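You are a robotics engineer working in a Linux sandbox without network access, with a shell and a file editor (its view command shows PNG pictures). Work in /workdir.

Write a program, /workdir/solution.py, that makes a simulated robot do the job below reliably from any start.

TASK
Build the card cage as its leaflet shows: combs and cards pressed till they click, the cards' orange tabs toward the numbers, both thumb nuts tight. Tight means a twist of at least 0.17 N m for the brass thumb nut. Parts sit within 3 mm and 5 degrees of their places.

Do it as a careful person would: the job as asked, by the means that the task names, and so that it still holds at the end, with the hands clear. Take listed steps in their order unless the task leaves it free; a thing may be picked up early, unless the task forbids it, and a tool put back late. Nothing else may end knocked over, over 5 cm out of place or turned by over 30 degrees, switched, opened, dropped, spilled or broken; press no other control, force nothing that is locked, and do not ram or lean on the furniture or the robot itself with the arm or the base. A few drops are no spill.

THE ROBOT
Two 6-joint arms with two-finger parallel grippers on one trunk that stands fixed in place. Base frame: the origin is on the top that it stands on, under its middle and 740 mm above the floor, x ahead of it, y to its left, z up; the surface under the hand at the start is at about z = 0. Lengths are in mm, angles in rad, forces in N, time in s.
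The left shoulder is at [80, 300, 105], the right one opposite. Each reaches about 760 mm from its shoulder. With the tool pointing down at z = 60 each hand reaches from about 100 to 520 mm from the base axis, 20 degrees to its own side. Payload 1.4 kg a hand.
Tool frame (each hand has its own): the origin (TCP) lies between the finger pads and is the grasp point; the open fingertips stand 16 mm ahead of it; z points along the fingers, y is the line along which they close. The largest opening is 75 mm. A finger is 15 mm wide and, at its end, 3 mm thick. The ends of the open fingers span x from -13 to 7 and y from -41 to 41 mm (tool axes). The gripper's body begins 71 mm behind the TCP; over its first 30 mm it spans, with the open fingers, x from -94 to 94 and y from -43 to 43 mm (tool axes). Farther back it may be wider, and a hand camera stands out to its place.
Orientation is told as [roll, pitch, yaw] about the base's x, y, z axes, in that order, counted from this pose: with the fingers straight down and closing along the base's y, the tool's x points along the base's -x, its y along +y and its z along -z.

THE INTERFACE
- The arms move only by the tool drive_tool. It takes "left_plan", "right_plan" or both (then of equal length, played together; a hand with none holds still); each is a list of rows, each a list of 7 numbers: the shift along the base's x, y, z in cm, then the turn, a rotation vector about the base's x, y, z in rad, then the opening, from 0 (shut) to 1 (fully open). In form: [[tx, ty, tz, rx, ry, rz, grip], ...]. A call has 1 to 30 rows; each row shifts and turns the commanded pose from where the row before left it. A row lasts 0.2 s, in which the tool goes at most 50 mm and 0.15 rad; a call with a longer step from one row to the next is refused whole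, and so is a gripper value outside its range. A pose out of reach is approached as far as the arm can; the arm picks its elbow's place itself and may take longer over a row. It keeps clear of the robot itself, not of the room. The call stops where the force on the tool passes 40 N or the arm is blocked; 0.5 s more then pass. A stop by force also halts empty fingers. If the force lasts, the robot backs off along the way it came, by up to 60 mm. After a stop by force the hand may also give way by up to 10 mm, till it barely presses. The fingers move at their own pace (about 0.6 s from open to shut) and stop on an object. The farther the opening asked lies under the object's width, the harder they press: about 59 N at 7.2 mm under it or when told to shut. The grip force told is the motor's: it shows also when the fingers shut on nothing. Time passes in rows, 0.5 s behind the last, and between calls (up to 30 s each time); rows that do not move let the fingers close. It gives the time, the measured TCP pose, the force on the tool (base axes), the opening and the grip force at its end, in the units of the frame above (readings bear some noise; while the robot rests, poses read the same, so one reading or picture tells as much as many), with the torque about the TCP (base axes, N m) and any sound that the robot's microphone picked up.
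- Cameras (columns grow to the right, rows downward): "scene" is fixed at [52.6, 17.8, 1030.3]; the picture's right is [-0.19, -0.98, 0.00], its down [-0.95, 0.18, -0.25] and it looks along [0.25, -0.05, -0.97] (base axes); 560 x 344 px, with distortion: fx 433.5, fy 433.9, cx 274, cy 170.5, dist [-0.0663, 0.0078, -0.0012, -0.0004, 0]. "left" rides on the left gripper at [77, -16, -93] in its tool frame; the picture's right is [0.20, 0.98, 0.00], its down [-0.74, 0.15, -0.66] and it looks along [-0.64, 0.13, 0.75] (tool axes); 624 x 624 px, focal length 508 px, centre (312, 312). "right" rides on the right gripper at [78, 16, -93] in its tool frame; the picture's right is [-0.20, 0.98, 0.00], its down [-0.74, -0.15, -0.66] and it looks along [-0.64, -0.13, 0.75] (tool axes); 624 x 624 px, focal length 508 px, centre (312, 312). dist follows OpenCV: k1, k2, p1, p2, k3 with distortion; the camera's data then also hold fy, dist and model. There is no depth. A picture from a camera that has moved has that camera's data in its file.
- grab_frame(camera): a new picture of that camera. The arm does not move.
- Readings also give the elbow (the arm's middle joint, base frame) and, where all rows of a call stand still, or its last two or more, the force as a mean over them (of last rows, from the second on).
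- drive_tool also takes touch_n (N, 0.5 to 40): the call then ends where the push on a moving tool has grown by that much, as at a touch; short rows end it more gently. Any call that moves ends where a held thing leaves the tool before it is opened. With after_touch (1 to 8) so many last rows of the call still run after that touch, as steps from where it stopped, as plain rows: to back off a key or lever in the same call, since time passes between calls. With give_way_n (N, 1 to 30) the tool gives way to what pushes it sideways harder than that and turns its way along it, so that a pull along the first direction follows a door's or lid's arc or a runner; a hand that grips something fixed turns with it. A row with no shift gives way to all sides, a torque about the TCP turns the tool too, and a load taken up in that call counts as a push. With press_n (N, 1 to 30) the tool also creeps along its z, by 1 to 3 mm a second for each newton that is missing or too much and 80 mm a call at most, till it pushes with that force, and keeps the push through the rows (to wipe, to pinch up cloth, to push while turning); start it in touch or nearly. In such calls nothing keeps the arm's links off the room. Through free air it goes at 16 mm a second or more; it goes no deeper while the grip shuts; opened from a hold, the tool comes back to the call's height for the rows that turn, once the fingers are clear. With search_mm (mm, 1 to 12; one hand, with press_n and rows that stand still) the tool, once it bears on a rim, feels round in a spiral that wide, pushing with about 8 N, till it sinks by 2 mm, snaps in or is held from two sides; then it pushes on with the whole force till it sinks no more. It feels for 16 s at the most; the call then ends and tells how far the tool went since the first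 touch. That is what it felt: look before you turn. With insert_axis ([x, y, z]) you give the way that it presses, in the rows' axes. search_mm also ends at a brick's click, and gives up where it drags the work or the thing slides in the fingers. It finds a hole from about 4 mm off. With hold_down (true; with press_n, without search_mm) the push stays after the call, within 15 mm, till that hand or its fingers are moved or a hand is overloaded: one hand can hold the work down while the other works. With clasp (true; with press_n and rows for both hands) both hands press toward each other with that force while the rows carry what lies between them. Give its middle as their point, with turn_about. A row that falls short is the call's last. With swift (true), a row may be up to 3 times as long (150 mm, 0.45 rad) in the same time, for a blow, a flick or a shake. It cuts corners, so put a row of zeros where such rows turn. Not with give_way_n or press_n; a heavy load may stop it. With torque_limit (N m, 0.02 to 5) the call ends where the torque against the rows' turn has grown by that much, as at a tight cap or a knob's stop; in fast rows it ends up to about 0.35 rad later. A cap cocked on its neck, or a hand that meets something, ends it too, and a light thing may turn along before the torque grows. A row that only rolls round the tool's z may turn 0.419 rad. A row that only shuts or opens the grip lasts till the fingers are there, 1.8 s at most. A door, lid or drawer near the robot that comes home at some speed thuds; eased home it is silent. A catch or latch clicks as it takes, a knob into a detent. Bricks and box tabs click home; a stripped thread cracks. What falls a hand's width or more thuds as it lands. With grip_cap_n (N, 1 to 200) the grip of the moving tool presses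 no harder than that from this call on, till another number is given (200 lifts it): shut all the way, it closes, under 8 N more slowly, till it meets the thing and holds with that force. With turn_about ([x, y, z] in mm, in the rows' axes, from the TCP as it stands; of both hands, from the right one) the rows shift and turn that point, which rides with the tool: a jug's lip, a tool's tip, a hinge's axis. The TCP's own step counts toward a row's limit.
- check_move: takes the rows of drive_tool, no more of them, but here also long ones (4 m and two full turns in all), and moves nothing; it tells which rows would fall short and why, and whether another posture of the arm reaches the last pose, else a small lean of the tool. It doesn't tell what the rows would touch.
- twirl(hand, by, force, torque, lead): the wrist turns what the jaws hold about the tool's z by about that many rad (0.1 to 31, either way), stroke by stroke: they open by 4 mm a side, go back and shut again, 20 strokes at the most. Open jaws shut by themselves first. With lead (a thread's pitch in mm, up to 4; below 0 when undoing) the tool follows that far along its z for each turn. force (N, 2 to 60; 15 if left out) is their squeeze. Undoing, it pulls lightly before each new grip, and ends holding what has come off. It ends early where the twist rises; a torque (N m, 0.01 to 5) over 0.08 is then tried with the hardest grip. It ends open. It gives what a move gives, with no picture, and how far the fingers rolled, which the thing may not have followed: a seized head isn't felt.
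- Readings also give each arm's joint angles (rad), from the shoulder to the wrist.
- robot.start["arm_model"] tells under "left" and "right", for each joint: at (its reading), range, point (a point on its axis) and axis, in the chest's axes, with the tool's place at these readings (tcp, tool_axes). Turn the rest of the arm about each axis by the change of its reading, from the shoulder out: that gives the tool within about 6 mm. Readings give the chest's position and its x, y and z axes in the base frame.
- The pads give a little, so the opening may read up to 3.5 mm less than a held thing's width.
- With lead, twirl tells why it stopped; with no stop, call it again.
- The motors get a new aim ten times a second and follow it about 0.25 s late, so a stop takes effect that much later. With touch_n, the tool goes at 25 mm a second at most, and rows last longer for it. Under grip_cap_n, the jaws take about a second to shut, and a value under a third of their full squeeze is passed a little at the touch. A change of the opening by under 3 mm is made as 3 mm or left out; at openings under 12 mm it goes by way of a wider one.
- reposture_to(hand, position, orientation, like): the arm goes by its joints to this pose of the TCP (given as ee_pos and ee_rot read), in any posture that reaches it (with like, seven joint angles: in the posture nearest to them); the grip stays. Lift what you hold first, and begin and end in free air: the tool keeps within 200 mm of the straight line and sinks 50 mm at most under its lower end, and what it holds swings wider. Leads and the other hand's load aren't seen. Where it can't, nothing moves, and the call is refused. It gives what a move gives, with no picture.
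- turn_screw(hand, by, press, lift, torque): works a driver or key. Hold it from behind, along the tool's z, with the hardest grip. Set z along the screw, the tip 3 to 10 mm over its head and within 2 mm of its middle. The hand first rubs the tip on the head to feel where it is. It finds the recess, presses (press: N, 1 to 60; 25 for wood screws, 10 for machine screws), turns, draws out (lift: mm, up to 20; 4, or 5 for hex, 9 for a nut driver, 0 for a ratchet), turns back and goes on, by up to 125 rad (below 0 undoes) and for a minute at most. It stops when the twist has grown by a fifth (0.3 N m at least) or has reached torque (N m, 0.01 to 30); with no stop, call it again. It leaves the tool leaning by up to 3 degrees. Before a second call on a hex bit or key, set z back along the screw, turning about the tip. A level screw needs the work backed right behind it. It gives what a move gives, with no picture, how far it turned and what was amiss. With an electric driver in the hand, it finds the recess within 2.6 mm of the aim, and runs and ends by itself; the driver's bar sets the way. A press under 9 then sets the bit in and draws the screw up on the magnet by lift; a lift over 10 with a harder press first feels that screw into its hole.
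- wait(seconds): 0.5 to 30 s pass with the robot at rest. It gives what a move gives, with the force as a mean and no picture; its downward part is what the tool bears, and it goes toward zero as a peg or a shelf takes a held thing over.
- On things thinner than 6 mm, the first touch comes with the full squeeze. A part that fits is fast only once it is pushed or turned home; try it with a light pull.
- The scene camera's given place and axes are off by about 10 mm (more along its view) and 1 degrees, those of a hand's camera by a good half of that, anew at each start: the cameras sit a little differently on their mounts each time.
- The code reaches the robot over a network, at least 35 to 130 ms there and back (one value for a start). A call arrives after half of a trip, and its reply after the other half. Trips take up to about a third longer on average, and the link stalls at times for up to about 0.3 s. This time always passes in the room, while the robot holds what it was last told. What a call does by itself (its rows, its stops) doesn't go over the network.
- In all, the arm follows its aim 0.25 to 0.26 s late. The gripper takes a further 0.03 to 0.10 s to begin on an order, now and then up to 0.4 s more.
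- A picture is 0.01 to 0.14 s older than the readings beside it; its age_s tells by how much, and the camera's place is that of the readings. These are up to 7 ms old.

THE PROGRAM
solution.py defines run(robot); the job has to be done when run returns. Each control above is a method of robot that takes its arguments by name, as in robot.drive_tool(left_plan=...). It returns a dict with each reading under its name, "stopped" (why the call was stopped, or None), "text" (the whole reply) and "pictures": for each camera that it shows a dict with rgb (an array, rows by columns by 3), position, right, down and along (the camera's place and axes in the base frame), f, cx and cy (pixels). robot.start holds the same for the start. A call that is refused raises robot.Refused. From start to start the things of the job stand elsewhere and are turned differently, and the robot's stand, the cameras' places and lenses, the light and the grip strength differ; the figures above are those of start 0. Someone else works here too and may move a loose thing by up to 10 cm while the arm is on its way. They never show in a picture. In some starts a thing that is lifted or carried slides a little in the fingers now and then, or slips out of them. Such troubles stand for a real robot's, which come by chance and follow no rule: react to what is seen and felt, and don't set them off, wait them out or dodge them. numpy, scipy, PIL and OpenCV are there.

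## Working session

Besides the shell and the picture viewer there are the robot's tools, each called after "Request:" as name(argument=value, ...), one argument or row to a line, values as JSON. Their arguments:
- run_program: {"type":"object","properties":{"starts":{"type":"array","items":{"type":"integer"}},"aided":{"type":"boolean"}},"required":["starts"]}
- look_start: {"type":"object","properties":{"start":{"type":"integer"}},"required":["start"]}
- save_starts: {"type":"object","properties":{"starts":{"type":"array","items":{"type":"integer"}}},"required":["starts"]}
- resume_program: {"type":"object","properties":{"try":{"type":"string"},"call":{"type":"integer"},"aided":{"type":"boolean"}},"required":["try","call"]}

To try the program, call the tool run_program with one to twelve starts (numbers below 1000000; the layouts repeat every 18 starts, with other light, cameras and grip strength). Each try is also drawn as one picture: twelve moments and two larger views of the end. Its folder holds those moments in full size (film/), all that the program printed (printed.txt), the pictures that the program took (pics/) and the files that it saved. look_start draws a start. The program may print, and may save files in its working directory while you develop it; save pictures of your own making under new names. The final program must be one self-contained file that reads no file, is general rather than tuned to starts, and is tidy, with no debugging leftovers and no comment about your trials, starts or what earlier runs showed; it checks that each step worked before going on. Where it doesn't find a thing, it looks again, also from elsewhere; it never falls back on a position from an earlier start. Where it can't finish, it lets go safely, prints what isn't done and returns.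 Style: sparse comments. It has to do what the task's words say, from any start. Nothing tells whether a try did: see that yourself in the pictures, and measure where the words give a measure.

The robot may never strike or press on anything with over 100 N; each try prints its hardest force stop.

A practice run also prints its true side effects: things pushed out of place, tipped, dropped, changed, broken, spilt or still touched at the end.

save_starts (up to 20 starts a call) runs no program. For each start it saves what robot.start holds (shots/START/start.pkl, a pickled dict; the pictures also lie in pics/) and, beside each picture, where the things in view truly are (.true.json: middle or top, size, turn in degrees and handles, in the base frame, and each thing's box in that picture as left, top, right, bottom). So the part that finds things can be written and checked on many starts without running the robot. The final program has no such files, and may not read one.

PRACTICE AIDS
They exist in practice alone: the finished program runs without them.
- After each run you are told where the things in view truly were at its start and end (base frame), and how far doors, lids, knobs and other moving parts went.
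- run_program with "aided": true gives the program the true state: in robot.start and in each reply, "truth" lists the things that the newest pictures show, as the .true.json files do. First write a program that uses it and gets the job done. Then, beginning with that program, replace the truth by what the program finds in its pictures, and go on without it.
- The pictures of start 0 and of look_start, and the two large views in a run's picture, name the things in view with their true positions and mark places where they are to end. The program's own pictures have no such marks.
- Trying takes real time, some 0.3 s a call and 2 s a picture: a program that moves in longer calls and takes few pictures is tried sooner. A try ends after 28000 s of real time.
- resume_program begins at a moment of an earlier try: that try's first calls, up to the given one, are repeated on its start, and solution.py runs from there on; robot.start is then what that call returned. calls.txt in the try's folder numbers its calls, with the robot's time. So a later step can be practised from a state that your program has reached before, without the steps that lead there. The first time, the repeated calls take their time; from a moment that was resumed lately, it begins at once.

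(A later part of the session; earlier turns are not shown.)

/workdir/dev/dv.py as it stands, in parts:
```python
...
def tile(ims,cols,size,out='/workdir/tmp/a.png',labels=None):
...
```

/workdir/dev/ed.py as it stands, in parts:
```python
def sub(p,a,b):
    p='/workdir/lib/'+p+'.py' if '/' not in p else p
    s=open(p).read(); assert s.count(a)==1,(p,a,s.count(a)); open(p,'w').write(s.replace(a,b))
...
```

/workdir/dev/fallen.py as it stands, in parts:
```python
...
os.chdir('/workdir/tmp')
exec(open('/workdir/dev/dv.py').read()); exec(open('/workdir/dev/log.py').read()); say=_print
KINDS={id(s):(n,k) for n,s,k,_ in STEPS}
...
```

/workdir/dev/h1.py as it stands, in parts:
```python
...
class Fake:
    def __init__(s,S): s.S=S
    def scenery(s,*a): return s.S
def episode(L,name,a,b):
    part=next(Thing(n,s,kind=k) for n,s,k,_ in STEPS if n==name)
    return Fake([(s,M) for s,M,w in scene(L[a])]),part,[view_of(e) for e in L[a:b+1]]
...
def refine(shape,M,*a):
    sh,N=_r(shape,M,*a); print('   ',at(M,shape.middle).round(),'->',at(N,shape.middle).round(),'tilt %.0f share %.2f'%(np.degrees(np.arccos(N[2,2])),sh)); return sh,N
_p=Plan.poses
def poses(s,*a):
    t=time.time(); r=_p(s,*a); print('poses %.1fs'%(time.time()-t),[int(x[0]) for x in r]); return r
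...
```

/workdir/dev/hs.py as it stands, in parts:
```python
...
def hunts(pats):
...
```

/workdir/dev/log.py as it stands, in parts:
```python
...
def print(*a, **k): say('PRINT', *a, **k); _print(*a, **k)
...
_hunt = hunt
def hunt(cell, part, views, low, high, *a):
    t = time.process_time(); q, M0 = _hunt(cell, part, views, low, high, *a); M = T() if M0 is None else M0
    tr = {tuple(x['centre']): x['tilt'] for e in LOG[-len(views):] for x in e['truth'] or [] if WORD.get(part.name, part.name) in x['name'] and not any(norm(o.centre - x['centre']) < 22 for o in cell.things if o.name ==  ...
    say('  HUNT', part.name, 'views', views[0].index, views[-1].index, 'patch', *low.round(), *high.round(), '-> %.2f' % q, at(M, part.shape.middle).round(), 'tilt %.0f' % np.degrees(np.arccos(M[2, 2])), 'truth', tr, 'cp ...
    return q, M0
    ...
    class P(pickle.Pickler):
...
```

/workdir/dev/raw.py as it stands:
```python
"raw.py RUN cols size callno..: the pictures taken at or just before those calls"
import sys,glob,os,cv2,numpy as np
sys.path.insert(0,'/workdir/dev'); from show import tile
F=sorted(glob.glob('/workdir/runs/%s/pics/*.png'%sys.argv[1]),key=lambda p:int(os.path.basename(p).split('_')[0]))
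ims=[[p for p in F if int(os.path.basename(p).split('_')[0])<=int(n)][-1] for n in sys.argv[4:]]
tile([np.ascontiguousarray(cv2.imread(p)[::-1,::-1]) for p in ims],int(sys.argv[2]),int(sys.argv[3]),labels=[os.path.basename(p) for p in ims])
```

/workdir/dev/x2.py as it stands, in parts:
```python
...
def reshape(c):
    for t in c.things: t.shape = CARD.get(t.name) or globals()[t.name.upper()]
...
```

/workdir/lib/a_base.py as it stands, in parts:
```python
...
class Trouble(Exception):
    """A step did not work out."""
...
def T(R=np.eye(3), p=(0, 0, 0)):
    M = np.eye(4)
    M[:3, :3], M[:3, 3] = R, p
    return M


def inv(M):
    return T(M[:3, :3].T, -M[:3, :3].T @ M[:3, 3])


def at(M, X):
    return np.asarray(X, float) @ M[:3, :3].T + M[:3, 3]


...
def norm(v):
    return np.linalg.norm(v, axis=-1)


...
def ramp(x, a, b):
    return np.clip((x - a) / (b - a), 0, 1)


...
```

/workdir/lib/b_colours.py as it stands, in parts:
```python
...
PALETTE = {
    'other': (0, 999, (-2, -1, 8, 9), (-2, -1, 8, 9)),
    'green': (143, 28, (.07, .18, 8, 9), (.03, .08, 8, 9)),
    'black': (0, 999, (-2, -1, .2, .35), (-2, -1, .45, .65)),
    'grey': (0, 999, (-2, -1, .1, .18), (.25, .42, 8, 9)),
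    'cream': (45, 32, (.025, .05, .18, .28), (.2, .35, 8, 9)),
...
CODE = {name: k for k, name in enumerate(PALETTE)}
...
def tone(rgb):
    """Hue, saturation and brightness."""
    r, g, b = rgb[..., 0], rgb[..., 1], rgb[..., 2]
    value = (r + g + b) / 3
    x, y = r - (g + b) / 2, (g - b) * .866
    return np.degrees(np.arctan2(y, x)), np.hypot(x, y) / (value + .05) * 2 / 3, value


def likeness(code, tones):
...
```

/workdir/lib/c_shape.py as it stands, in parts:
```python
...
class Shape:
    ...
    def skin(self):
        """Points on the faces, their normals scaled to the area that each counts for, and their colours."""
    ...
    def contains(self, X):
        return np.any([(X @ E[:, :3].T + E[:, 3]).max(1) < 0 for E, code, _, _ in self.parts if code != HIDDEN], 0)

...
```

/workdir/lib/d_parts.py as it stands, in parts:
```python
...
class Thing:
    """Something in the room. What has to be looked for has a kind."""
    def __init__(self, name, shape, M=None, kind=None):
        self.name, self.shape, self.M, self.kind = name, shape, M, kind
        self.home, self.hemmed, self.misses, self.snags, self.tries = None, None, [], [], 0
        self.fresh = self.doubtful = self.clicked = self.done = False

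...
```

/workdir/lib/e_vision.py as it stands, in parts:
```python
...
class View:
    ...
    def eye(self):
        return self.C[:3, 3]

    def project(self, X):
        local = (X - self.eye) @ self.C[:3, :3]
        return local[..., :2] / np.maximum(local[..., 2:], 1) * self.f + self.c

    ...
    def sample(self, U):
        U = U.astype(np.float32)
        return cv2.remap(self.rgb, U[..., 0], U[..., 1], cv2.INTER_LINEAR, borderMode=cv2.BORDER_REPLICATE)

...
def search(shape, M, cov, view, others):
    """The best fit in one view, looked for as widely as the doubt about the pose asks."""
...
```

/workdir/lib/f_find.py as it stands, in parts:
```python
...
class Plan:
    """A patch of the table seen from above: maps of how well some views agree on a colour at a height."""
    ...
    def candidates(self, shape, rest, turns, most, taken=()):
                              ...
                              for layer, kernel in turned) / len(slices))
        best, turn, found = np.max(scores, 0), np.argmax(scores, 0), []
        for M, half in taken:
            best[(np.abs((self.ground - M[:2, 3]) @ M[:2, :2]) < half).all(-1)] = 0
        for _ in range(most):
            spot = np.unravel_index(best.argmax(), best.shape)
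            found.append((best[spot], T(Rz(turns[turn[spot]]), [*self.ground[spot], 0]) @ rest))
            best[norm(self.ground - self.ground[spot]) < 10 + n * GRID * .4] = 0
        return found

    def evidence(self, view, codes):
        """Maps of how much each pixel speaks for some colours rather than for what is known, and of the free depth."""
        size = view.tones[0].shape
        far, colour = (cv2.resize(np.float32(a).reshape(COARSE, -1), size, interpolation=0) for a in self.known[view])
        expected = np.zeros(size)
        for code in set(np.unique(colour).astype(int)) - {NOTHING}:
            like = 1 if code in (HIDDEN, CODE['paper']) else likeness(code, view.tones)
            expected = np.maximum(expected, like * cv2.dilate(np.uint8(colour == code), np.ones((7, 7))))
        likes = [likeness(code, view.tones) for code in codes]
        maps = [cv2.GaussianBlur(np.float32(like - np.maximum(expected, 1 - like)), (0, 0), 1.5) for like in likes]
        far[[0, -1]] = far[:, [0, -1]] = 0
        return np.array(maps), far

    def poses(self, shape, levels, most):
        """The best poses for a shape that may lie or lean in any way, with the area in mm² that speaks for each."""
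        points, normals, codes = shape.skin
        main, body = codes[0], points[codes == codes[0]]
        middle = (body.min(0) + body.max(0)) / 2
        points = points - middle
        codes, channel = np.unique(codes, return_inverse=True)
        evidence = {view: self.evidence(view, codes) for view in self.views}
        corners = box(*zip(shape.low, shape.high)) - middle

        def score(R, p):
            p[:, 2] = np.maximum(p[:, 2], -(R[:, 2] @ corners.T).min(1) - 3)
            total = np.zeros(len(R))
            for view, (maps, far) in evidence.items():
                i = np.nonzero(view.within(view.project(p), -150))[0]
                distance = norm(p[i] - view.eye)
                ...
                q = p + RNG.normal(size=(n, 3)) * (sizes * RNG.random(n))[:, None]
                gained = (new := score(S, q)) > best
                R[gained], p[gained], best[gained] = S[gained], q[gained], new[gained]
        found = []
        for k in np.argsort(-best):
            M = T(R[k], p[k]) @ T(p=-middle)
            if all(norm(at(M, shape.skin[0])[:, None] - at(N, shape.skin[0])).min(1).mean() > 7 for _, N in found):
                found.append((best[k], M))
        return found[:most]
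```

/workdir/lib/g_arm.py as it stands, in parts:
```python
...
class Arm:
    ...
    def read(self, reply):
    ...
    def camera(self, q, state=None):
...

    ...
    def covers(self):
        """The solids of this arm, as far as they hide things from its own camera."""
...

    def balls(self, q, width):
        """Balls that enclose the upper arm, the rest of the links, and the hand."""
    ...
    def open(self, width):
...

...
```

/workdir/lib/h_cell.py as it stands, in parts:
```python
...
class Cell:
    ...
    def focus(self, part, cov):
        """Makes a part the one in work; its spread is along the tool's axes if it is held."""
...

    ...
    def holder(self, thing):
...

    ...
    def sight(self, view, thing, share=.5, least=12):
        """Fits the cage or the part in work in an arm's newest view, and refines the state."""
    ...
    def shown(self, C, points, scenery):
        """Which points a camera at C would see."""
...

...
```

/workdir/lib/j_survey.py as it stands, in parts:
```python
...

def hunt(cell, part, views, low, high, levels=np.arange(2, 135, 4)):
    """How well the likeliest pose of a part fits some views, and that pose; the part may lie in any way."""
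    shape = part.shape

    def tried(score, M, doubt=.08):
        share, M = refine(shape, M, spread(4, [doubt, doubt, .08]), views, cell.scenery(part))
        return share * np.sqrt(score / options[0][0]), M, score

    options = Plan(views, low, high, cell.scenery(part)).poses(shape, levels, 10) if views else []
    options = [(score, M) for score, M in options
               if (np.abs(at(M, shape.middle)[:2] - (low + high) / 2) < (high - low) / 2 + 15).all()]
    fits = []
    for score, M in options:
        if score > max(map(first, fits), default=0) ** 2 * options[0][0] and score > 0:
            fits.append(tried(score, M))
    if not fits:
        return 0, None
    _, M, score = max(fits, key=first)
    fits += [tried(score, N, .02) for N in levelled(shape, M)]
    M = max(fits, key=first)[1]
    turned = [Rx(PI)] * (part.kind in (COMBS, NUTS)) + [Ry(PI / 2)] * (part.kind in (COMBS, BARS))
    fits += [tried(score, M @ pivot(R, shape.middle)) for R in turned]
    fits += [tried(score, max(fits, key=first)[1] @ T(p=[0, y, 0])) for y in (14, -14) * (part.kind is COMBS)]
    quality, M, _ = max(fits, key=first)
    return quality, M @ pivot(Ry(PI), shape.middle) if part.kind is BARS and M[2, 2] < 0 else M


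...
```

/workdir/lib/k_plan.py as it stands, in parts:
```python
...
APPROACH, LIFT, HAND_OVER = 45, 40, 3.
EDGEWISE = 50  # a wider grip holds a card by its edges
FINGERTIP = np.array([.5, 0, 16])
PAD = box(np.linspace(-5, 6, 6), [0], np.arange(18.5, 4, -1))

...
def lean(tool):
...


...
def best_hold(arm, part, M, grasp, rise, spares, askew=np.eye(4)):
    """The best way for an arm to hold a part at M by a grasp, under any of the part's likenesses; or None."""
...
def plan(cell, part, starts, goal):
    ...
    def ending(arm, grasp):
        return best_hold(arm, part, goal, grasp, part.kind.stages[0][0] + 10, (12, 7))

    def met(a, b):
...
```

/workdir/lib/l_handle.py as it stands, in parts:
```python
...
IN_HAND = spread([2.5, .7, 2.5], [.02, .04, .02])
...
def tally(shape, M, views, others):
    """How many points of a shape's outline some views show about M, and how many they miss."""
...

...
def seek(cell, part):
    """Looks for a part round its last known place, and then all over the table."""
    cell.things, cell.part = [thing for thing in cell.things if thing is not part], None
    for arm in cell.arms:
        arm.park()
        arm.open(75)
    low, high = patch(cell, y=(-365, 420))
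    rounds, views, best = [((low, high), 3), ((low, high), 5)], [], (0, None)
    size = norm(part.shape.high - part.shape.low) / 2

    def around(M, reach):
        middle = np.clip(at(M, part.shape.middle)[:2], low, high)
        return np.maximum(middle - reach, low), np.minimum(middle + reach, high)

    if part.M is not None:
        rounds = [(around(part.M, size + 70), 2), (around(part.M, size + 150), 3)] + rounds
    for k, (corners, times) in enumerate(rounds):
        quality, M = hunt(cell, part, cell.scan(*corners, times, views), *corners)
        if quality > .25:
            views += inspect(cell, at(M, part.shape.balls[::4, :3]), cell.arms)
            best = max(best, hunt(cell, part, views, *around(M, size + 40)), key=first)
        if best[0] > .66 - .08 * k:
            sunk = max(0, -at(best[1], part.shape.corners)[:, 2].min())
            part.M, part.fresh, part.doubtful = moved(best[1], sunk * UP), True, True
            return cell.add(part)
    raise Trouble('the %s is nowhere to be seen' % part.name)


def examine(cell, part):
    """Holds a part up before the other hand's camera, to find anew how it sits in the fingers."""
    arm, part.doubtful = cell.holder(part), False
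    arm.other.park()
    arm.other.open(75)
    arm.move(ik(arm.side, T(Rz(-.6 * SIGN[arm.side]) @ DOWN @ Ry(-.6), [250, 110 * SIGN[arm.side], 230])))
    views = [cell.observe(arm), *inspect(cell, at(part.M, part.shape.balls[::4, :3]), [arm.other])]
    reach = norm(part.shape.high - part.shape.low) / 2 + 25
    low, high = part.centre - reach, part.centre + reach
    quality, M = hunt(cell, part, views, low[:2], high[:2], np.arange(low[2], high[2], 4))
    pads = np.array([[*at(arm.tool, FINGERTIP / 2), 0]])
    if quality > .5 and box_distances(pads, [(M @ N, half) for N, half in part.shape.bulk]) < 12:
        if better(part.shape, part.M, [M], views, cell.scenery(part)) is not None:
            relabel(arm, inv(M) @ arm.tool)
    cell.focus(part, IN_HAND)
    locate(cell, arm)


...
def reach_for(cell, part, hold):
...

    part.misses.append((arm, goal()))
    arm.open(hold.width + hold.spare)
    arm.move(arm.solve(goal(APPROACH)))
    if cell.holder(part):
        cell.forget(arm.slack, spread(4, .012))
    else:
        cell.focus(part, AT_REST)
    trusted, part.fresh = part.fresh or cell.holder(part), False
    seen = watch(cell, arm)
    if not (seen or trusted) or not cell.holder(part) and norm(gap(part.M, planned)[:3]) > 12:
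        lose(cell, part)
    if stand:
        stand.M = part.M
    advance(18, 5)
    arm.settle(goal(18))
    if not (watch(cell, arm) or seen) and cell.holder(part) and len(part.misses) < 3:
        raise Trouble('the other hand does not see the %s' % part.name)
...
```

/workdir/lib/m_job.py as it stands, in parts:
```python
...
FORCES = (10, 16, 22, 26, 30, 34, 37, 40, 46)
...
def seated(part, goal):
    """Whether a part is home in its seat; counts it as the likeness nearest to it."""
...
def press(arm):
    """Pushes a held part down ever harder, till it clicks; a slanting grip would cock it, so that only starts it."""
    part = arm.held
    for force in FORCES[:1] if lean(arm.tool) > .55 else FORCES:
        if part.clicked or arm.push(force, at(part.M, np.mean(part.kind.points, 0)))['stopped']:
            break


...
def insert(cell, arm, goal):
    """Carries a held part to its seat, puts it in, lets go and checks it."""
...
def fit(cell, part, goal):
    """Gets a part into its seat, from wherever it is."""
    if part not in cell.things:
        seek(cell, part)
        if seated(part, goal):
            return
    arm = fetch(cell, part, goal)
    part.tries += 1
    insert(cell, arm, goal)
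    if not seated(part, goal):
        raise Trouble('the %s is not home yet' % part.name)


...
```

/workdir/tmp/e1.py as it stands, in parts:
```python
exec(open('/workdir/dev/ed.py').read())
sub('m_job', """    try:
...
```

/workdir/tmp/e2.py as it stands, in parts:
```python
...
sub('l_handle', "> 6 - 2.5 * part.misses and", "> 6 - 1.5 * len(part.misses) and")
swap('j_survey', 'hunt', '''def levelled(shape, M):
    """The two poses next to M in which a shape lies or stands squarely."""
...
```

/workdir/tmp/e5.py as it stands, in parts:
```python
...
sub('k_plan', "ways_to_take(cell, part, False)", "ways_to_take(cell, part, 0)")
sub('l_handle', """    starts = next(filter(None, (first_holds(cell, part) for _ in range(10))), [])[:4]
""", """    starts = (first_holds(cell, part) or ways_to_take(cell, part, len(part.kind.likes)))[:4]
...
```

```bash
cd /workdir
cp -r lib bak_lib_2350; cat dev/ed.py; python3 - <<'E'
exec(open('/workdir/dev/ed.py').read())
sub('d_parts', "self.fresh = self.doubtful = self.clicked = self.done = False", "self.fresh = self.doubtful = self.started = self.clicked = self.done = False")
sub('k_plan', "EDGEWISE = 50  # a wider grip holds a card by its edges\n", "EDGEWISE = 50  # a wider grip holds a card by its edges\nSLANT = .55  # a grip that leans more cocks what it presses\n")
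sub('k_plan', """        return best_hold(arm, part, goal, grasp, part.kind.stages[0][0] + 10, (12, 7))
""", """        hold = best_hold(arm, part, goal, grasp, part.kind.stages[0][0] + 10, (12, 7))
        slanting = hold and part.kind.clicks and lean(goal @ hold.G) > SLANT
        return hold._replace(cost=hold.cost + .5 + 6 * part.started) if slanting else hold
""")
sub('m_job', '''"""Pushes a held part down ever harder, till it clicks; a slanting grip would cock it, so that only starts it."""''', '''"""Pushes a held part down ever harder, till it clicks; a first, slanting grip only starts it."""''')
sub('m_job', "FORCES[:1] if lean(arm.tool) > .55 else FORCES:", "FORCES[:1] if lean(arm.tool) > SLANT and not part.started else FORCES:")
sub('m_job', """    if not seated(part, goal):
        raise Trouble('the %s is not home yet' % part.name)""", """    part.started = True
    if not seated(part, goal):
        raise Trouble('the %s is not home yet' % part.name)""")
sub('l_handle', """        cell.focus(part, IN_HAND)
    if any([cell.sight(view, part) for view in views]):""", """        cell.focus(part, IN_HAND)
    views.sort(key=lambda view: -np.subtract(*tally(part.shape, part.M, [view], cell.scenery(part))))
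    if any([cell.sight(view, part) for view in views]):""")
sub('l_handle', """    trusted, part.fresh = part.fresh or cell.holder(part), False
""", """    shown = cell.shown(arm.camera(arm.q), at(part.M, part.shape.balls[:, :3]), cell.scenery(part) + arm.covers())
    trusted, part.fresh = part.fresh or cell.holder(part) or shown.mean() < .3, False
""")
sub('f_find', "    def poses(self, shape, levels, most):", "    def poses(self, shape, levels):")
sub('f_find', "        return found[:most]", "        return found")
sub('j_survey', '''def hunt(cell, part, views, low, high, levels=np.arange(2, 135, 4)):''', '''def buried(cell, shape, M):
    """The share of a shape's faces that would lie well within the cage or the table."""
    points, _, codes = shape.skin
    X = (at(M, points[codes == codes[0]])[:, None] + 2.5 * np.vstack([np.eye(3), -np.eye(3)])).reshape(-1, 3)
    return (cell.cage.shape.contains(at(inv(cell.cage.M), X)) | (X[:, 2] < -2)).reshape(-1, 6).all(1).mean()


def hunt(cell, part, views, low, high, levels=np.arange(2, 135, 4)):''')
sub('j_survey', """        return share * np.sqrt(score / options[0][0]), M, score

    options = Plan(views, low, high, cell.scenery(part)).poses(shape, levels, 10) if views else []
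    options = [(score, M) for score, M in options
               if (np.abs(at(M, shape.middle)[:2] - (low + high) / 2) < (high - low) / 2 + 15).all()]
""", """        return share * np.sqrt(score / options[0][0]) * ramp(buried(cell, shape, M), .35, .05), M, score

    options = Plan(views, low, high, cell.scenery(part)).poses(shape, levels) if views else []
    options = [(score, M) for score, M in options if buried(cell, shape, M) < .2
               and (np.abs(at(M, shape.middle)[:2] - (low + high) / 2) < (high - low) / 2 + 15).all()][:10]
""")
s=open('/workdir/dev/h1.py').read()
s=s.replace("def __init__(s,S): s.S=S","def __init__(s,S): s.S=S; s.cage=Thing('cage',*next(x for x in S if len(x[0].parts)>15))")
open('/workdir/dev/h1.py','w').write(s)
E
cat > dev/h2.py <<'E'
"h2.py name-regex RUNS..: replays logged hunts"
import sys,re
B=sys.argv[1:]; sys.argv=['x']
exec(open('/workdir/dev/h1.py').read()); refine=_r; Plan.poses=_p
sys.path.insert(0,'/workdir/dev'); from hs import hunts
logs={}
for h in hunts(B[1:]):
    if not h['truth'] or not h['seek'] or not re.search(B[0],h['name']): continue
    if h['run'] not in logs: logs={h['run']:log(h['run'])}
    L=logs[h['run']]
    if h['b']>=len(L) or h['b']-h['a']>26: continue
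    def ok(p): return any(np.hypot(*(np.array(t)-p)[:2])<24 and abs(t[2]-p[2])<9 for t in h['truth'])
    c,part,views=episode(L,h['name'],h['a'],h['b']); q,M=hunt(c,part,views,np.array(h['patch'][:2]),np.array(h['patch'][2:])); p=at(T() if M is None else M,part.shape.middle)
    print(h['run'],h['name'],h['a'],h['b'],'was %.2f'%h['q'],ok(h['p']),'now %.2f'%q,ok(p),p.round(),'bur %.2f'%(0 if M is None else buried(c,part.shape,M)),h['truth'],flush=True)
E
timeout 560 python3 dev/h2.py white 054 040_start6
```

```text
def sub(p,a,b):
    p='/workdir/lib/'+p+'.py' if '/' not in p else p
    s=open(p).read(); assert s.count(a)==1,(p,a,s.count(a)); open(p,'w').write(s.replace(a,b))
def swap(p,name,new):
    "replace a top-level function, or a method given as Class.name"
    import re
    p='/workdir/lib/'+p+'.py'; s=open(p).read(); ind='    ' if '.' in name else ''; start=s.index('class '+name.split('.')[0]) if ind else 0
    m=re.compile(r'^'+ind+r'def '+name.split('.')[-1]+r'\(.*?(?=\n+(?:'+ind+r'\S|\S)|\n*\Z)',re.S|re.M).search(s,start); assert m,name
    open(p,'w').write(s[:m.start()]+new.strip('\n')+s[m.end():])
054_start126 white card 361 364 was 0.92 True now 0.92 True [ 445. -280.   18.] bur 0.00 {(431.0, -281.0, 17.0): 64}
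054_start126 white card 361 367 was 0.91 True now 0.91 True [ 445. -280.   17.] bur 0.00 {(431.0, -281.0, 17.0): 64}
054_start128 white card 250 253 was 0.50 False now 0.38 False [407. -31. 160.] bur 0.00 {(422.0, -144.0, 53.0): 9}
054_start128 white card 250 256 was 0.53 False now 0.25 False [384.  50. 126.] bur 0.00 {(422.0, -144.0, 53.0): 9}
054_start128 white card 250 269 was 0.73 True now 0.83 True [ 426. -151.   53.] bur 0.00 {(422.0, -144.0, 53.0): 9}
054_start128 white card 250 272 was 0.62 False now 0.00 False [-0. -1. 32.] bur 0.00 {(422.0, -144.0, 53.0): 9}
054_start128 white card 274 277 was 0.50 False now 0.36 False [ 615. -281.   36.] bur 0.00 {(422.0, -144.0, 53.0): 9}
054_start128 white card 274 280 was 0.35 False now 0.28 False [380.  14.  34.] bur 0.06 {(422.0, -144.0, 53.0): 9}
054_start128 white card 274 289 was 0.71 False now 0.37 False [ 658. -284.   44.] bur 0.00 {(422.0, -144.0, 53.0): 9}
054_start128 white card 274 292 was 0.68 False now 0.00 False [-0. -1. 32.] bur 0.00 {(422.0, -144.0, 53.0): 9}
054_start130 white card 257 259 was 0.94 True now 0.94 True [ 425. -293.   41.] bur 0.00 {(429.0, -297.0, 41.0): 22}
054_start130 white card 257 262 was 0.95 True now 0.95 True [ 426. -294.   40.] bur 0.00 {(429.0, -297.0, 41.0): 22}
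054_start130 white card 266 269 was 0.73 False now 0.66 False [427. -56.  38.] bur 0.05 {(578.0, -182.0, 5.0): 89}
054_start130 white card 266 272 was 0.39 False now 0.49 False [461. -35.  33.] bur 0.04 {(578.0, -182.0, 5.0): 89}
054_start130 white card 266 281 was 0.91 True now 0.91 True [ 575. -179.    3.] bur 0.00 {(578.0, -182.0, 5.0): 89}
054_start130 white card 266 284 was 0.96 True now 0.96 True [ 576. -179.    2.] bur 0.00 {(578.0, -182.0, 5.0): 89}
054_start130 white card 286 291 was 0.97 True now 0.97 True [ 554. -244.    3.] bur 0.00 {(558.0, -247.0, 3.0): 90}
054_start130 white card 286 294 was 0.96 True now 0.96 True [ 554. -244.    3.] bur 0.00 {(558.0, -247.0, 3.0): 90}
054_start138 white card 270 272 was 0.92 True now 0.91 True [ 479. -218.   12.] bur 0.00 {(481.0, -212.0, 10.0): 99}
054_start138 white card 270 275 was 0.89 True now 0.89 True [ 480. -218.   10.] bur 0.00 {(481.0, -212.0, 10.0): 99}
054_start138 white card 277 279 was 0.96 True now 0.96 True [ 490. -248.    3.] bur 0.00 {(492.0, -241.0, 2.0): 89}
054_start138 white card 277 282 was 0.93 True now 0.93 True [ 491. -248.    3.] bur 0.00 {(492.0, -241.0, 2.0): 89}
040_start6 white card 578 581 was 0.45 False now 0.45 False [ 468. -189.   38.] bur 0.00 {(425.0, -153.0, 65.0): 40}
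040_start6 white card 578 584 was 0.00 False now 0.00 False [-0. -1. 32.] bur 0.00 {(425.0, -153.0, 65.0): 40}
040_start6 white card 578 599 was 0.00 False now 0.00 False [-0. -1. 32.] bur 0.00 {(425.0, -153.0, 65.0): 40}
040_start6 white card 621 623 was 0.59 False now 0.53 False [581. 423.  51.] bur 0.00 {(425.0, -153.0, 65.0): 40}
040_start6 white card 621 626 was 0.62 False now 0.66 False [663. 442.  12.] bur 0.00 {(425.0, -153.0, 65.0): 40}
040_start6 white card 621 633 was 0.53 False now 0.66 False [641. 161. 105.] bur 0.00 {(425.0, -153.0, 65.0): 40}
040_start6 white card 621 636 was 0.66 False now 0.37 False [654. 445.   3.] bur 0.00 {(425.0, -153.0, 65.0): 40}
```

```bash
cd /workdir; cat > dev/h3.py <<'E'
import sys
B=sys.argv[1:]; sys.argv=['x']
exec(open('/workdir/dev/h1.py').read())
L=log('054_start128')
c,part,views=episode(L,'white card',250,269); q,M=hunt(c,part,views,np.array([221.,-354]),np.array([629.,54])); print(q,M.round(2)); np.save('/workdir/tmp/M.npy',M)
ims=[]
for k in (251,253,270,271):
    c,part,vs=episode(L,'white card',k,k); P=Plan(vs,np.array([332.,-245]),np.array([520.,-57]),c.scenery()); maps,far=P.evidence(vs[0],[CODE['white']])
    im=cv2.resize(cv2.cvtColor(np.uint8((maps[0]+1)*127),cv2.COLOR_GRAY2BGR),(624,624)); v=vs[0]
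    for u in v.project(at(M,part.shape.P)): cv2.circle(im,tuple(np.rint(u).astype(int)),1,(0,0,255),-1)
    U=v.project(at(M,part.shape.skin[0][:58])); t=tone(v.sample(U[None])[0]); print(k,[np.percentile(x,[20,50,80]).round(3) for x in t])
    ims.append(np.ascontiguousarray(im[::-1,::-1]))
tile(ims,4,400)
E
timeout 300 python3 dev/h3.py
```

```text
poses 10.5s [87, 40, 21, 0, 0, 0, 0, 0, 0, 0, 0, 0, 0, 0, 0, 0, 0, 0, 0, 0, 0, 0, 0, 0, 0, 0, 0, 0, 0, 0, 0, 0, 0, 0, 0, 0, 0, 0, 0, 0, 0, 0, 0, 0, 0, 0, 0, 0, 0, 0, 0, 0, 0, -14, -16, -20, -31, -31, -35, -50, -54, -58, -98, -113, -116, -135, -136, -143, -149, -154, -165, -177, -185, -190, -199, -252, -273, -307, -320, -347, -347, -363, -365, -373, -393, -405, -412, -442, -444, -454, -464, -470, -470, -476, -490, -491, -512, -528, -533, -539, -571, -654, -658, -680, -688]
    [ 440. -358.  159.] -> [ 440. -358.  159.] tilt 166 share 0.08
    [ 436. -159.   41.] -> [ 435. -158.   40.] tilt 89 share 0.51
    [ 435. -158.   40.] -> [ 435. -156.   37.] tilt 90 share 0.46
    [ 435. -158.   40.] -> [ 443. -146.   35.] tilt 91 share 0.46
0.3073200954336327 [[  -0.01   -0.15   -0.99  466.46]
 [   0.17    0.97   -0.15 -152.65]
 [   0.98   -0.17    0.02   39.51]
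 [   0.      0.      0.      1.  ]]
251 [array([44.77, 65.52, 94.79]), array([0.05, 0.07, 0.09]), array([0.75, 0.94, 1.23])]
253 [array([40.61, 43.85, 45.45]), array([0.08, 0.13, 0.69]), array([0.5 , 0.68, 0.91])]
270 [array([ 44.1 ,  77.18, 137.75]), array([0.07, 0.12, 0.25]), array([0.24, 0.42, 0.68])]
271 [array([44.7 , 63.89, 79.65]), array([0.06, 0.07, 0.09]), array([0.48, 0.69, 0.81])]
```

View /workdir/tmp/a.png

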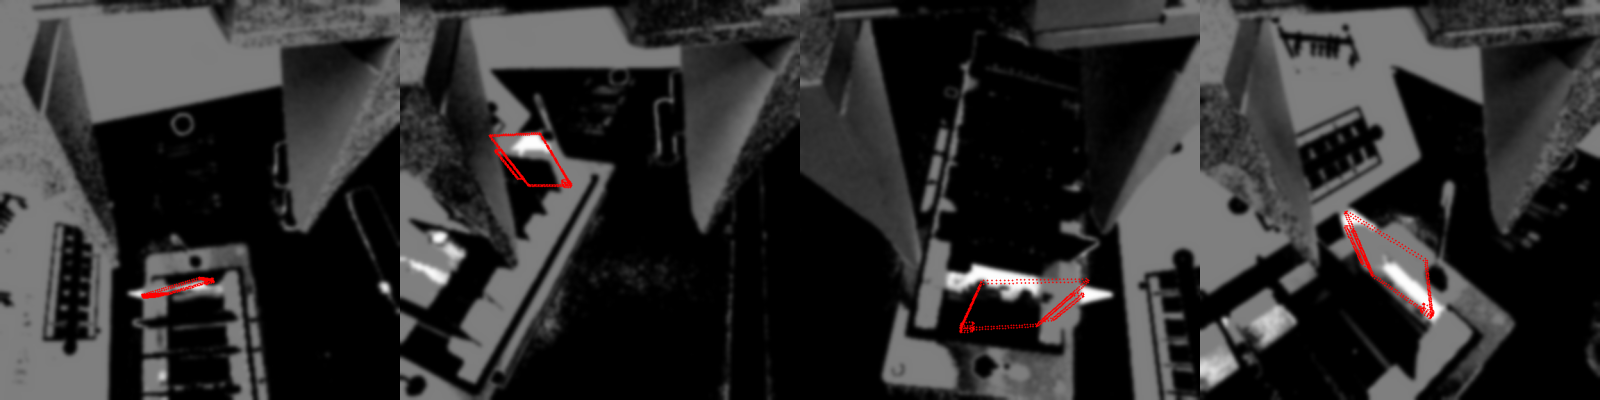

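```bash
cd /workdir; cat > dev/h4.py <<'E'
import sys
B=sys.argv[1:]; sys.argv=['x']
exec(open('/workdir/dev/h1.py').read()); refine=_r; Plan.poses=_p
hue,tol,neg=map(float,B[:3]); PALETTE['white']=(hue,tol,*PALETTE['white'][2:])
import inspect as I
src=open('/workdir/lib/f_find.py').read(); a=src.index('    def evidence'); b=src.index('    def poses')
exec('class Q:\n'+src[a:b].replace('like - np.maximum(expected, 1 - like)','np.maximum(x:=like - np.maximum(expected, 1 - like), %f*x)'%neg)); Plan.evidence=Q.evidence
for run,cs in (('054_start128',[(250,253,[301,-274,549,-26],(426,-151,53)),(250,272,[332,-245,520,-57],(426,-151,53)),(274,277,[392,-318,641,-70],(426,-151,53)),(274,292,[311,-218,499,-30],(426,-151,53))]),
   ('040_start6',[(578,581,[301,-274,549,-26],(425,-153,65)),(578,599,[221,-354,629,54],(425,-153,65))]),('054_start130',[(266,269,[301,-274,549,-26],(578,-182,5)),(257,259,[301,-414,549,-166],(429,-297,41))])):
    L=log(run)
    for a,b,P,t in cs:
        c,part,views=episode(L,'white card',a,b); q,M=hunt(c,part,views,np.array(P[:2],float),np.array(P[2:],float)); p=at(T() if M is None else M,part.shape.middle)
        print(B,run,a,b,'%.2f'%q,norm(p-t)<14,p.round(),'tilt %.0f'%(0 if M is None else np.degrees(np.arccos(M[2,2]))),flush=True)
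E
(timeout 280 python3 dev/h4.py 75 70 1; timeout 280 python3 dev/h4.py 50 45 .4) > tmp/o1 & (timeout 280 python3 dev/h4.py 75 70 .4; timeout 280 python3 dev/h4.py 75 70 .6) > tmp/o2; wait; cat tmp/o1 tmp/o2
```

```text
['75', '70', '1'] 054_start128 250 253 0.43 False [441. -19.  41.] tilt 118
['75', '70', '1'] 054_start128 250 272 0.32 False [ 439. -140.   42.] tilt 90
['75', '70', '1'] 054_start128 274 277 0.36 False [ 393. -122.   32.] tilt 0
['75', '70', '1'] 054_start128 274 292 0.27 False [455. -34.  31.] tilt 18
['75', '70', '1'] 040_start6 578 581 0.46 False [ 466. -187.   45.] tilt 102
['75', '70', '1'] 040_start6 578 599 0.86 True [ 427. -149.   65.] tilt 40
['75', '70', '1'] 054_start130 266 269 0.80 False [ 554. -165.    8.] tilt 99
['75', '70', '1'] 054_start130 257 259 0.94 True [ 425. -293.   41.] tilt 21
['50', '45', '.4'] 054_start128 250 253 0.64 True [ 429. -152.   51.] tilt 5
['50', '45', '.4'] 054_start128 250 272 0.84 True [ 427. -151.   53.] tilt 9
['50', '45', '.4'] 054_start128 274 277 0.79 True [ 426. -152.   53.] tilt 9
['50', '45', '.4'] 054_start128 274 292 0.65 True [ 426. -151.   53.] tilt 8
['50', '45', '.4'] 040_start6 578 581 0.78 True [ 427. -148.   63.] tilt 39
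['50', '45', '.4'] 040_start6 578 599 0.85 True [ 427. -149.   65.] tilt 40
['50', '45', '.4'] 054_start130 266 269 0.84 False [ 548. -163.   14.] tilt 101
['50', '45', '.4'] 054_start130 257 259 0.93 True [ 425. -293.   41.] tilt 21
['75', '70', '.4'] 054_start128 250 253 0.56 False [432. -39.  31.] tilt 90
['75', '70', '.4'] 054_start128 250 272 0.86 True [ 426. -151.   53.] tilt 9
['75', '70', '.4'] 054_start128 274 277 0.72 True [ 427. -151.   53.] tilt 8
['75', '70', '.4'] 054_start128 274 292 0.70 True [ 426. -151.   53.] tilt 9
['75', '70', '.4'] 040_start6 578 581 0.74 True [ 427. -148.   64.] tilt 40
['75', '70', '.4'] 040_start6 578 599 0.87 True [ 427. -149.   65.] tilt 40
['75', '70', '.4'] 054_start130 266 269 0.75 False [ 544. -167.   20.] tilt 114
['75', '70', '.4'] 054_start130 257 259 0.93 True [ 425. -293.   41.] tilt 21
['75', '70', '.6'] 054_start128 250 253 0.64 False [432. -37.  28.] tilt 90
['75', '70', '.6'] 054_start128 250 272 0.85 True [ 427. -151.   53.] tilt 9
['75', '70', '.6'] 054_start128 274 277 0.55 False [394. -98.  39.] tilt 48
['75', '70', '.6'] 054_start128 274 292 0.67 True [ 425. -151.   53.] tilt 9
['75', '70', '.6'] 040_start6 578 581 0.69 True [ 427. -148.   64.] tilt 40
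['75', '70', '.6'] 040_start6 578 599 0.87 True [ 427. -149.   65.] tilt 40
['75', '70', '.6'] 054_start130 266 269 0.73 False [ 542. -168.   23.] tilt 116
['75', '70', '.6'] 054_start130 257 259 0.94 True [ 425. -293.   41.] tilt 21
```

```bash
cd /workdir; python3 - <<'E'
exec(open('/workdir/dev/ed.py').read())
sub('f_find', """        likes = [likeness(code, view.tones) for code in codes]
        maps = [cv2.GaussianBlur(np.float32(like - np.maximum(expected, 1 - like)), (0, 0), 1.5) for like in likes]
""", """        leads = [like - np.maximum(expected, 1 - like) for like in (likeness(code, view.tones) for code in codes)]
        maps = [cv2.GaussianBlur(np.float32(np.maximum(lead, .4 * lead)), (0, 0), 1.5) for lead in leads]
""")
E
(timeout 570 python3 dev/h2.py 'black|pillar|nut|bar' 054_start12 054_start130 054_start133 054_start143 > tmp/o1 &  timeout 570 python3 dev/h2.py 'comb|red|green|blue|yellow' 054_start12 054_start130 054_start133 054_start138 054_start143 > tmp/o2; wait); cat tmp/o1 tmp/o2 | awk '{print}' | sed 's/054_start//' | cut -c1-130
```

```text
126 black card 200 205 was 0.38 False now 0.46 False [454. 116.  13.] bur 0.00 {(487.0, 146.0, 24.0): 136}
126 black card 200 208 was 0.50 False now 0.53 False [460. 150.  16.] bur 0.00 {(487.0, 146.0, 24.0): 136}
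126 black card 200 217 was 0.68 True now 0.47 True [483. 148.  19.] bur 0.00 {(487.0, 146.0, 24.0): 136}
126 black card 200 220 was 0.52 False now 0.50 False [490. 149.   4.] bur 0.00 {(487.0, 146.0, 24.0): 136}
126 pillar 391 393 was 0.92 True now 0.93 True [ 318. -273.   36.] bur 0.00 {(303.0, -270.0, 38.0): 0}
126 pillar 391 396 was 0.94 True now 0.94 True [ 317. -272.   37.] bur 0.00 {(303.0, -270.0, 38.0): 0}
127 black card 144 148 was 0.85 True now 0.85 True [309.  36.   5.] bur 0.00 {(303.0, 37.0, 3.0): 90}
127 black card 144 151 was 0.85 True now 0.86 True [308.  36.   5.] bur 0.00 {(303.0, 37.0, 3.0): 90}
127 pillar 330 332 was 0.94 True now 0.95 True [ 343. -287.    9.] bur 0.00 {(338.0, -286.0, 9.0): 94}
127 pillar 330 335 was 0.95 True now 0.95 True [ 342. -287.    8.] bur 0.00 {(338.0, -286.0, 9.0): 94}
127 bar 373 384 was 0.94 True now 0.94 True [194. -54.   7.] bur 0.00 {(187.0, -53.0, 8.0): 27}
127 bar 373 387 was 0.95 True now 0.96 True [193. -53.   7.] bur 0.00 {(187.0, -53.0, 8.0): 27}
127 nut 418 419 was 0.74 False now 0.83 True [ 387. -212.   12.] bur 0.00 {(386.0, -211.0, 12.0): 90}
127 nut 418 422 was 0.82 True now 0.83 True [ 391. -211.    9.] bur 0.00 {(386.0, -211.0, 12.0): 90}
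128 black card 120 125 was 0.84 True now 0.84 True [376.  76.   8.] bur 0.00 {(367.0, 82.0, 9.0): 74}
128 black card 120 128 was 0.78 True now 0.78 True [376.  76.   8.] bur 0.00 {(367.0, 82.0, 9.0): 74}
130 black card 118 120 was 0.63 True now 0.58 False [401. 132.  10.] bur 0.00 {(417.0, 129.0, 37.0): 2}
130 black card 118 123 was 0.48 False now 0.46 False [425. 133.  18.] bur 0.00 {(417.0, 129.0, 37.0): 2}
130 black card 118 137 was 0.93 True now 0.61 True [410. 134.  40.] bur 0.00 {(417.0, 129.0, 37.0): 2}
130 black card 118 140 was 0.89 True now 0.39 True [414. 150.  37.] bur 0.00 {(417.0, 129.0, 37.0): 2}
130 nut 379 381 was 0.92 True now 0.80 True [298. -19.   2.] bur 0.09 {(301.0, -21.0, 7.0): 0}
130 nut 379 384 was 0.93 True now 0.93 True [297. -18.   3.] bur 0.00 {(301.0, -21.0, 7.0): 0}
133 pillar 235 237 was 0.97 True now 0.97 True [301. -70.   6.] bur 0.00 {(300.0, -69.0, 7.0): 90}
133 pillar 235 240 was 0.97 True now 0.97 True [301. -69.   6.] bur 0.00 {(300.0, -69.0, 7.0): 90}
133 pillar 266 268 was 0.95 True now 0.96 True [ 348. -274.    6.] bur 0.00 {(346.0, -273.0, 7.0): 90}
133 pillar 266 271 was 0.96 True now 0.96 True [ 346. -274.    6.] bur 0.00 {(346.0, -273.0, 7.0): 90}
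133 bar 309 318 was 0.98 True now 0.98 True [323.   0.   2.] bur 0.00 {(322.0, 0.0, 4.0): 0}
133 bar 309 321 was 0.98 True now 0.98 True [323.  -0.   3.] bur 0.00 {(322.0, 0.0, 4.0): 0}
133 nut 354 355 was 0.00 False now 0.00 False [0. 0. 6.] bur 0.00 {(362.0, -240.0, 7.0): 0}
133 nut 354 361 was 0.92 True now 0.77 True [ 366. -241.    1.] bur 0.10 {(362.0, -240.0, 7.0): 0}
133 nut 354 364 was 0.69 True now 0.62 True [ 365. -240.    1.] bur 0.10 {(362.0, -240.0, 7.0): 0, (337.0, -258.0, 7.0): 0}
133 nut 367 368 was 0.86 True now 0.74 True [ 333. -260.   10.] bur 0.00 {(331.0, -257.0, 7.0): 0}
133 nut 367 371 was 0.89 True now 0.88 True [ 334. -258.    3.] bur 0.00 {(331.0, -257.0, 7.0): 0}
143 pillar 248 251 was 0.97 True now 0.97 True [ 276. -140.    5.] bur 0.00 {(267.0, -138.0, 7.0): 90}
143 pillar 248 254 was 0.97 True now 0.97 True [ 275. -140.    6.] bur 0.00 {(267.0, -138.0, 7.0): 90}
143 bar 293 303 was 0.97 True now 0.96 True [133.  60.   3.] bur 0.00 {(126.0, 60.0, 4.0): 0}
143 bar 293 306 was 0.98 True now 0.98 True [133.  59.   4.] bur 0.00 {(126.0, 60.0, 4.0): 0}
143 nut 330 332 was 0.83 True now 0.84 True [352.  14.   3.] bur 0.00 {(340.0, 16.0, 7.0): 0}
143 nut 330 335 was 0.86 True now 0.88 True [351.  14.   2.] bur 0.00 {(340.0, 16.0, 7.0): 0}
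126 comb 134 140 was 0.89 True now 0.88 True [ 331. -107.    8.] bur 0.00 {(318.0, -105.0, 9.0): 94, (459.0, -110.0, 30.0): 0}
126 comb 134 143 was 0.78 True now 0.87 True [ 330. -105.    9.] bur 0.00 {(318.0, -105.0, 9.0): 94, (459.0, -110.0, 30.0): 0}
126 red card 167 171 was 0.86 True now 0.86 True [ 334. -165.    1.] bur 0.00 {(320.0, -165.0, 3.0): 90}
126 red card 167 174 was 0.91 True now 0.90 True [ 334. -166.    3.] bur 0.00 {(320.0, -165.0, 3.0): 90}
127 comb 53 59 was 0.91 True now 0.92 True [315. -47.  11.] bur 0.00 {(310.0, -46.0, 12.0): 111}
127 comb 53 62 was 0.93 True now 0.93 True [315. -46.  11.] bur 0.00 {(310.0, -46.0, 12.0): 111}
127 comb 84 90 was 0.91 True now 0.91 True [266. -19.   8.] bur 0.00 {(459.0, -60.0, 30.0): 0, (261.0, -17.0, 6.0): 90}
127 comb 84 93 was 0.86 True now 0.86 True [266. -16.   7.] bur 0.00 {(459.0, -60.0, 30.0): 0, (261.0, -17.0, 6.0): 90}
127 comb 97 104 was 0.84 True now 0.84 True [254. -39.  12.] bur 0.00 {(459.0, -60.0, 30.0): 0, (248.0, -39.0, 11.0): 91}
127 comb 97 107 was 0.89 True now 0.89 True [253. -39.  11.] bur 0.00 {(459.0, -60.0, 30.0): 0, (248.0, -39.0, 11.0): 91}
127 green card 200 204 was 0.75 True now 0.96 True [561. 113.   2.] bur 0.00 {(557.0, 113.0, 2.0): 89}
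127 green card 200 207 was 0.96 True now 0.96 True [561. 114.   1.] bur 0.00 {(557.0, 113.0, 2.0): 89}
128 red card 76 79 was 0.66 False now 0.76 False [ 283. -186.   15.] bur 0.00 {(280.0, -184.0, 3.0): 92}
128 red card 76 82 was 0.90 True now 0.89 True [ 283. -188.    4.] bur 0.00 {(280.0, -184.0, 3.0): 92}
128 red card 85 89 was 0.89 True now 0.89 True [ 295. -182.    3.] bur 0.00 {(292.0, -177.0, 3.0): 91}
128 red card 85 92 was 0.90 True now 0.90 True [ 295. -182.    3.] bur 0.00 {(292.0, -177.0, 3.0): 91}
130 comb 67 76 was 0.91 True now 0.91 True [334.   7.  21.] bur 0.00 {(341.0, 4.0, 22.0): 97, (459.0, -60.0, 30.0): 0}
130 comb 67 79 was 0.91 True now 0.91 True [336.   6.  21.] bur 0.00 {(341.0, 4.0, 22.0): 97, (459.0, -60.0, 30.0): 0}
130 green card 179 181 was 0.93 True now 0.93 True [ 422. -266.   40.] bur 0.00 {(426.0, -269.0, 40.0): 54}
130 green card 179 184 was 0.92 True now 0.93 True [ 422. -266.   40.] bur 0.00 {(426.0, -269.0, 40.0): 54}
130 green card 187 189 was 0.89 True now 0.90 True [ 430. -281.   30.] bur 0.00 {(433.0, -284.0, 32.0): 0}
130 green card 187 192 was 0.91 True now 0.91 True [ 430. -281.   30.] bur 0.00 {(433.0, -284.0, 32.0): 0}
133 green card 107 111 was 0.79 True now 0.88 True [423. -21.  58.] bur 0.00 {(423.0, -22.0, 58.0): 134}
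133 green card 107 114 was 0.59 False now 0.90 True [423. -21.  58.] bur 0.00 {(423.0, -22.0, 58.0): 134}
133 green card 107 124 was 0.40 False now 0.90 True [423. -22.  58.] bur 0.00 {(423.0, -22.0, 58.0): 134}
138 comb 53 64 was 0.93 True now 0.94 True [ 133. -122.    6.] bur 0.00 {(135.0, -122.0, 6.0): 90}
138 comb 53 67 was 0.92 True now 0.92 True [ 134. -122.    7.] bur 0.00 {(135.0, -122.0, 6.0): 90}
138 comb 93 101 was 0.91 True now 0.91 True [302. -72.   7.] bur 0.00 {(459.0, -60.0, 30.0): 0, (300.0, -69.0, 6.0): 90}
138 comb 93 104 was 0.88 True now 0.88 True [301. -74.   7.] bur 0.00 {(459.0, -60.0, 30.0): 0, (300.0, -69.0, 6.0): 90}
138 green card 165 168 was 0.91 True now 0.91 True [413. 215.  45.] bur 0.00 {(407.0, 218.0, 46.0): 6}
138 green card 165 171 was 0.93 True now 0.94 True [413. 215.  45.] bur 0.00 {(407.0, 218.0, 46.0): 6}
138 blue card 208 212 was 0.93 True now 0.93 True [267.  13.   2.] bur 0.00 {(264.0, 15.0, 2.0): 89}
138 blue card 208 215 was 0.92 True now 0.92 True [267.  13.   2.] bur 0.00 {(264.0, 15.0, 2.0): 89}
138 blue card 217 220 was 0.97 True now 0.97 True [290.  15.   2.] bur 0.00 {(287.0, 18.0, 2.0): 89}
138 blue card 217 223 was 0.95 True now 0.94 True [290.  15.   2.] bur 0.00 {(287.0, 18.0, 2.0): 89}
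143 red card 82 86 was 0.51 True now 0.60 True [390.  66.  25.] bur 0.00 {(380.0, 69.0, 24.0): 57}
143 red card 82 89 was 0.64 True now 0.74 True [389.  66.  25.] bur 0.00 {(380.0, 69.0, 24.0): 57}
143 red card 82 98 was 0.88 True now 0.88 True [389.  67.  25.] bur 0.00 {(380.0, 69.0, 24.0): 57}
143 red card 82 101 was 0.91 True now 0.91 True [389.  67.  25.] bur 0.00 {(380.0, 69.0, 24.0): 57}
```

```bash
cd /workdir; python3 - <<'E'
exec(open('/workdir/dev/ed.py').read())
sub('f_find', """        maps = [cv2.GaussianBlur(np.float32(np.maximum(lead, .4 * lead)), (0, 0), 1.5) for lead in leads]
""", """        against = 1 if CODE['black'] == main else .4  # shade and reflections take colours away, but add black
        maps = [cv2.GaussianBlur(np.float32(np.maximum(lead, against * lead)), (0, 0), 1.5) for lead in leads]
""".replace("CODE['black'] == main","main == CODE['black']"))
sub('f_find', "def evidence(self, view, codes):", "def evidence(self, view, codes, main):")
sub('f_find', "self.evidence(view, codes) for", "self.evidence(view, codes, main) for")
sub('j_survey', "would lie well within the cage or the table.", "would lie well within the cage.")
sub('j_survey', "(cell.cage.shape.contains(at(inv(cell.cage.M), X)) | (X[:, 2] < -2)).reshape", "cell.cage.shape.contains(at(inv(cell.cage.M), X)).reshape")
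sub('j_survey', "def hunt(cell, part, views, low, high, levels=np.arange(2, 135, 4)):", "def hunt(cell, part, views, low, high, levels=np.arange(2, 135, 4), hints=()):")
sub('j_survey', """    options = [(score, M) for score, M in options if buried(cell, shape, M) < .2
               and (np.abs(at(M, shape.middle)[:2] - (low + high) / 2) < (high - low) / 2 + 15).all()][:10]
""", """    options = [(score, M) for score, M in options if score > 0 and buried(cell, shape, M) < .2
               and (np.abs(at(M, shape.middle)[:2] - (low + high) / 2) < (high - low) / 2 + 15).all()][:10]
    options += [(.8 * max(map(first, options), default=1), M) for M in hints]
""")
sub('j_survey', " * options[0][0] and score > 0:", " * options[0][0]:")
sub('l_handle', "hunt(cell, part, views, *around(M, size + 40)), key=first)", "hunt(cell, part, views, *around(M, size + 40), hints=[M]), key=first)")
sub('/workdir/dev/log.py', "def hunt(cell, part, views, low, high, *a):\n    t = time.process_time(); q, M0 = _hunt(cell, part, views, low, high, *a)", "def hunt(cell, part, views, low, high, *a, **k):\n    t = time.process_time(); q, M0 = _hunt(cell, part, views, low, high, *a, **k)")
E
sed -n 1275,1345p runs/054_start127/dev.txt | grep -v "^    refine" | cut -c1-170 | head -60
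```

```text
  HUNT pillar views 339 342 patch 188.0 -173.0 309.0 -52.0 -> 0.87 [ 249. -112.  214.] tilt 93 truth {} cpu 4
  pic 343 [1037] right pillar 43/55 [-0.1 -0.6 -0.6 -0.4  0.6 -0.5] cage 
> hand_over [1037] t=1867 real=2538 pillar [ 248. -112.  214.]  l 2.4 G[-6  2 57] z[ 0.8 -0.2 -0.6] sp20
  pic 344 [1040] right pillar 54/64 [ 0.1 -0.5  0.2 -0.3 -0.3 -0.3] cage 
> reach_for [1040] t=1879 real=2548 pillar [ 293. -127.  250.] l 2.4 G[-6  2 57] z[ 0.8 -0.2 -0.6] sp20
  pic 345 [1043] left pillar None  
  pic 346 [1049] left pillar None  
< reach_for TROUBLE the other hand does not see the pillar
< reach_for widths [35.0, 13.1] [ 292.8 -127.8  249.4]
      truth spacer pillar [287.0, -128.0, 249.0] 161.0 147
< hand_over TROUBLE the other hand does not see the pillar
< hand_over widths [35.0, 13.1] [ 292.8 -127.8  249.4]
      truth spacer pillar [287.0, -128.0, 249.0] 161.0 147
< fit TROUBLE the other hand does not see the pillar
> recover [1049] t=1889 real=2560
PRINT trying again: the other hand does not see the pillar
> fit [1051] t=1892 real=2562 pillar [ 293. -128.  249.] 
> examine [1051] t=1892 real=2562 pillar [ 293. -128.  249.]
  HUNT pillar views 347 350 patch 186.0 -171.0 307.0 -50.0 -> 0.86 [ 248. -111.  217.] tilt 93 truth {} cpu 3
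  pic 351 [1062] right pillar 45/55 [ 0.2 -0.1 -0.5 -0.2  0.3 -0.2] cage 
> hand_over [1062] t=1915 real=2596 pillar [ 246. -111.  217.]  l 2.4 G[-6  2 57] z[ 0.8 -0.2 -0.6] sp20
  pic 352 [1065] right pillar 56/63 [ 0.3 -0.5  0.3 -0.1 -0.3 -0.3] cage 
> reach_for [1065] t=1926 real=2603 pillar [281. -51. 239.] l 2.4 G[-6  2 57] z[ 0.8 -0.2 -0.6] sp20
  pic 353 [1068] left pillar None  
  pic 354 [1074] left pillar None  
< reach_for TROUBLE the other hand does not see the pillar
< reach_for widths [35.0, 13.1] [280.4 -51.1 239.1]
      truth spacer pillar [275.0, -51.0, 239.0] 168.0 130
< hand_over TROUBLE the other hand does not see the pillar
< hand_over widths [35.0, 13.1] [280.4 -51.1 239.1]
      truth spacer pillar [275.0, -51.0, 239.0] 168.0 130
< fit TROUBLE the other hand does not see the pillar
> recover [1074] t=1937 real=2613
PRINT trying again: the other hand does not see the pillar
> fit [1076] t=1940 real=2616 pillar [280. -51. 239.] 
> examine [1076] t=1940 real=2616 pillar [280. -51. 239.]
  HUNT pillar views 355 358 patch 186.0 -172.0 307.0 -51.0 -> 0.89 [ 249. -112.  218.] tilt 86 truth {} cpu 3
  pic 359 [1087] right pillar 41/53 [ 0.1 -0.3 -0.5 -0.3  0.3 -0.3] cage 
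> hand_over [1087] t=1962 real=2646 pillar [ 246. -111.  218.]  l 2.5 G[-6  2 57] z[ 0.8 -0.2 -0.6] sp20
  pic 360 [1090] right pillar 60/66 [ 0.5 -0.1  0.1  0.1 -0.5 -0.2] cage 
> reach_for [1090] t=1973 real=2653 pillar [282.  64. 280.] l 2.5 G[-6  2 57] z[ 0.8 -0.2 -0.6] sp20
  pic 361 [1093] left pillar None  
  pic 362 [1095] left pillar None  
< reach_for widths [13.3, 13.1] [282.5  64.  279.6]
      truth spacer pillar [277.0, 66.0, 278.0] -125.0 114
  pic 363 [1103] left pillar None  
  pic 363 [1103] left pillar None  
< hand_over widths [13.3, 35.2] [282.4  63.1 279.8]
```

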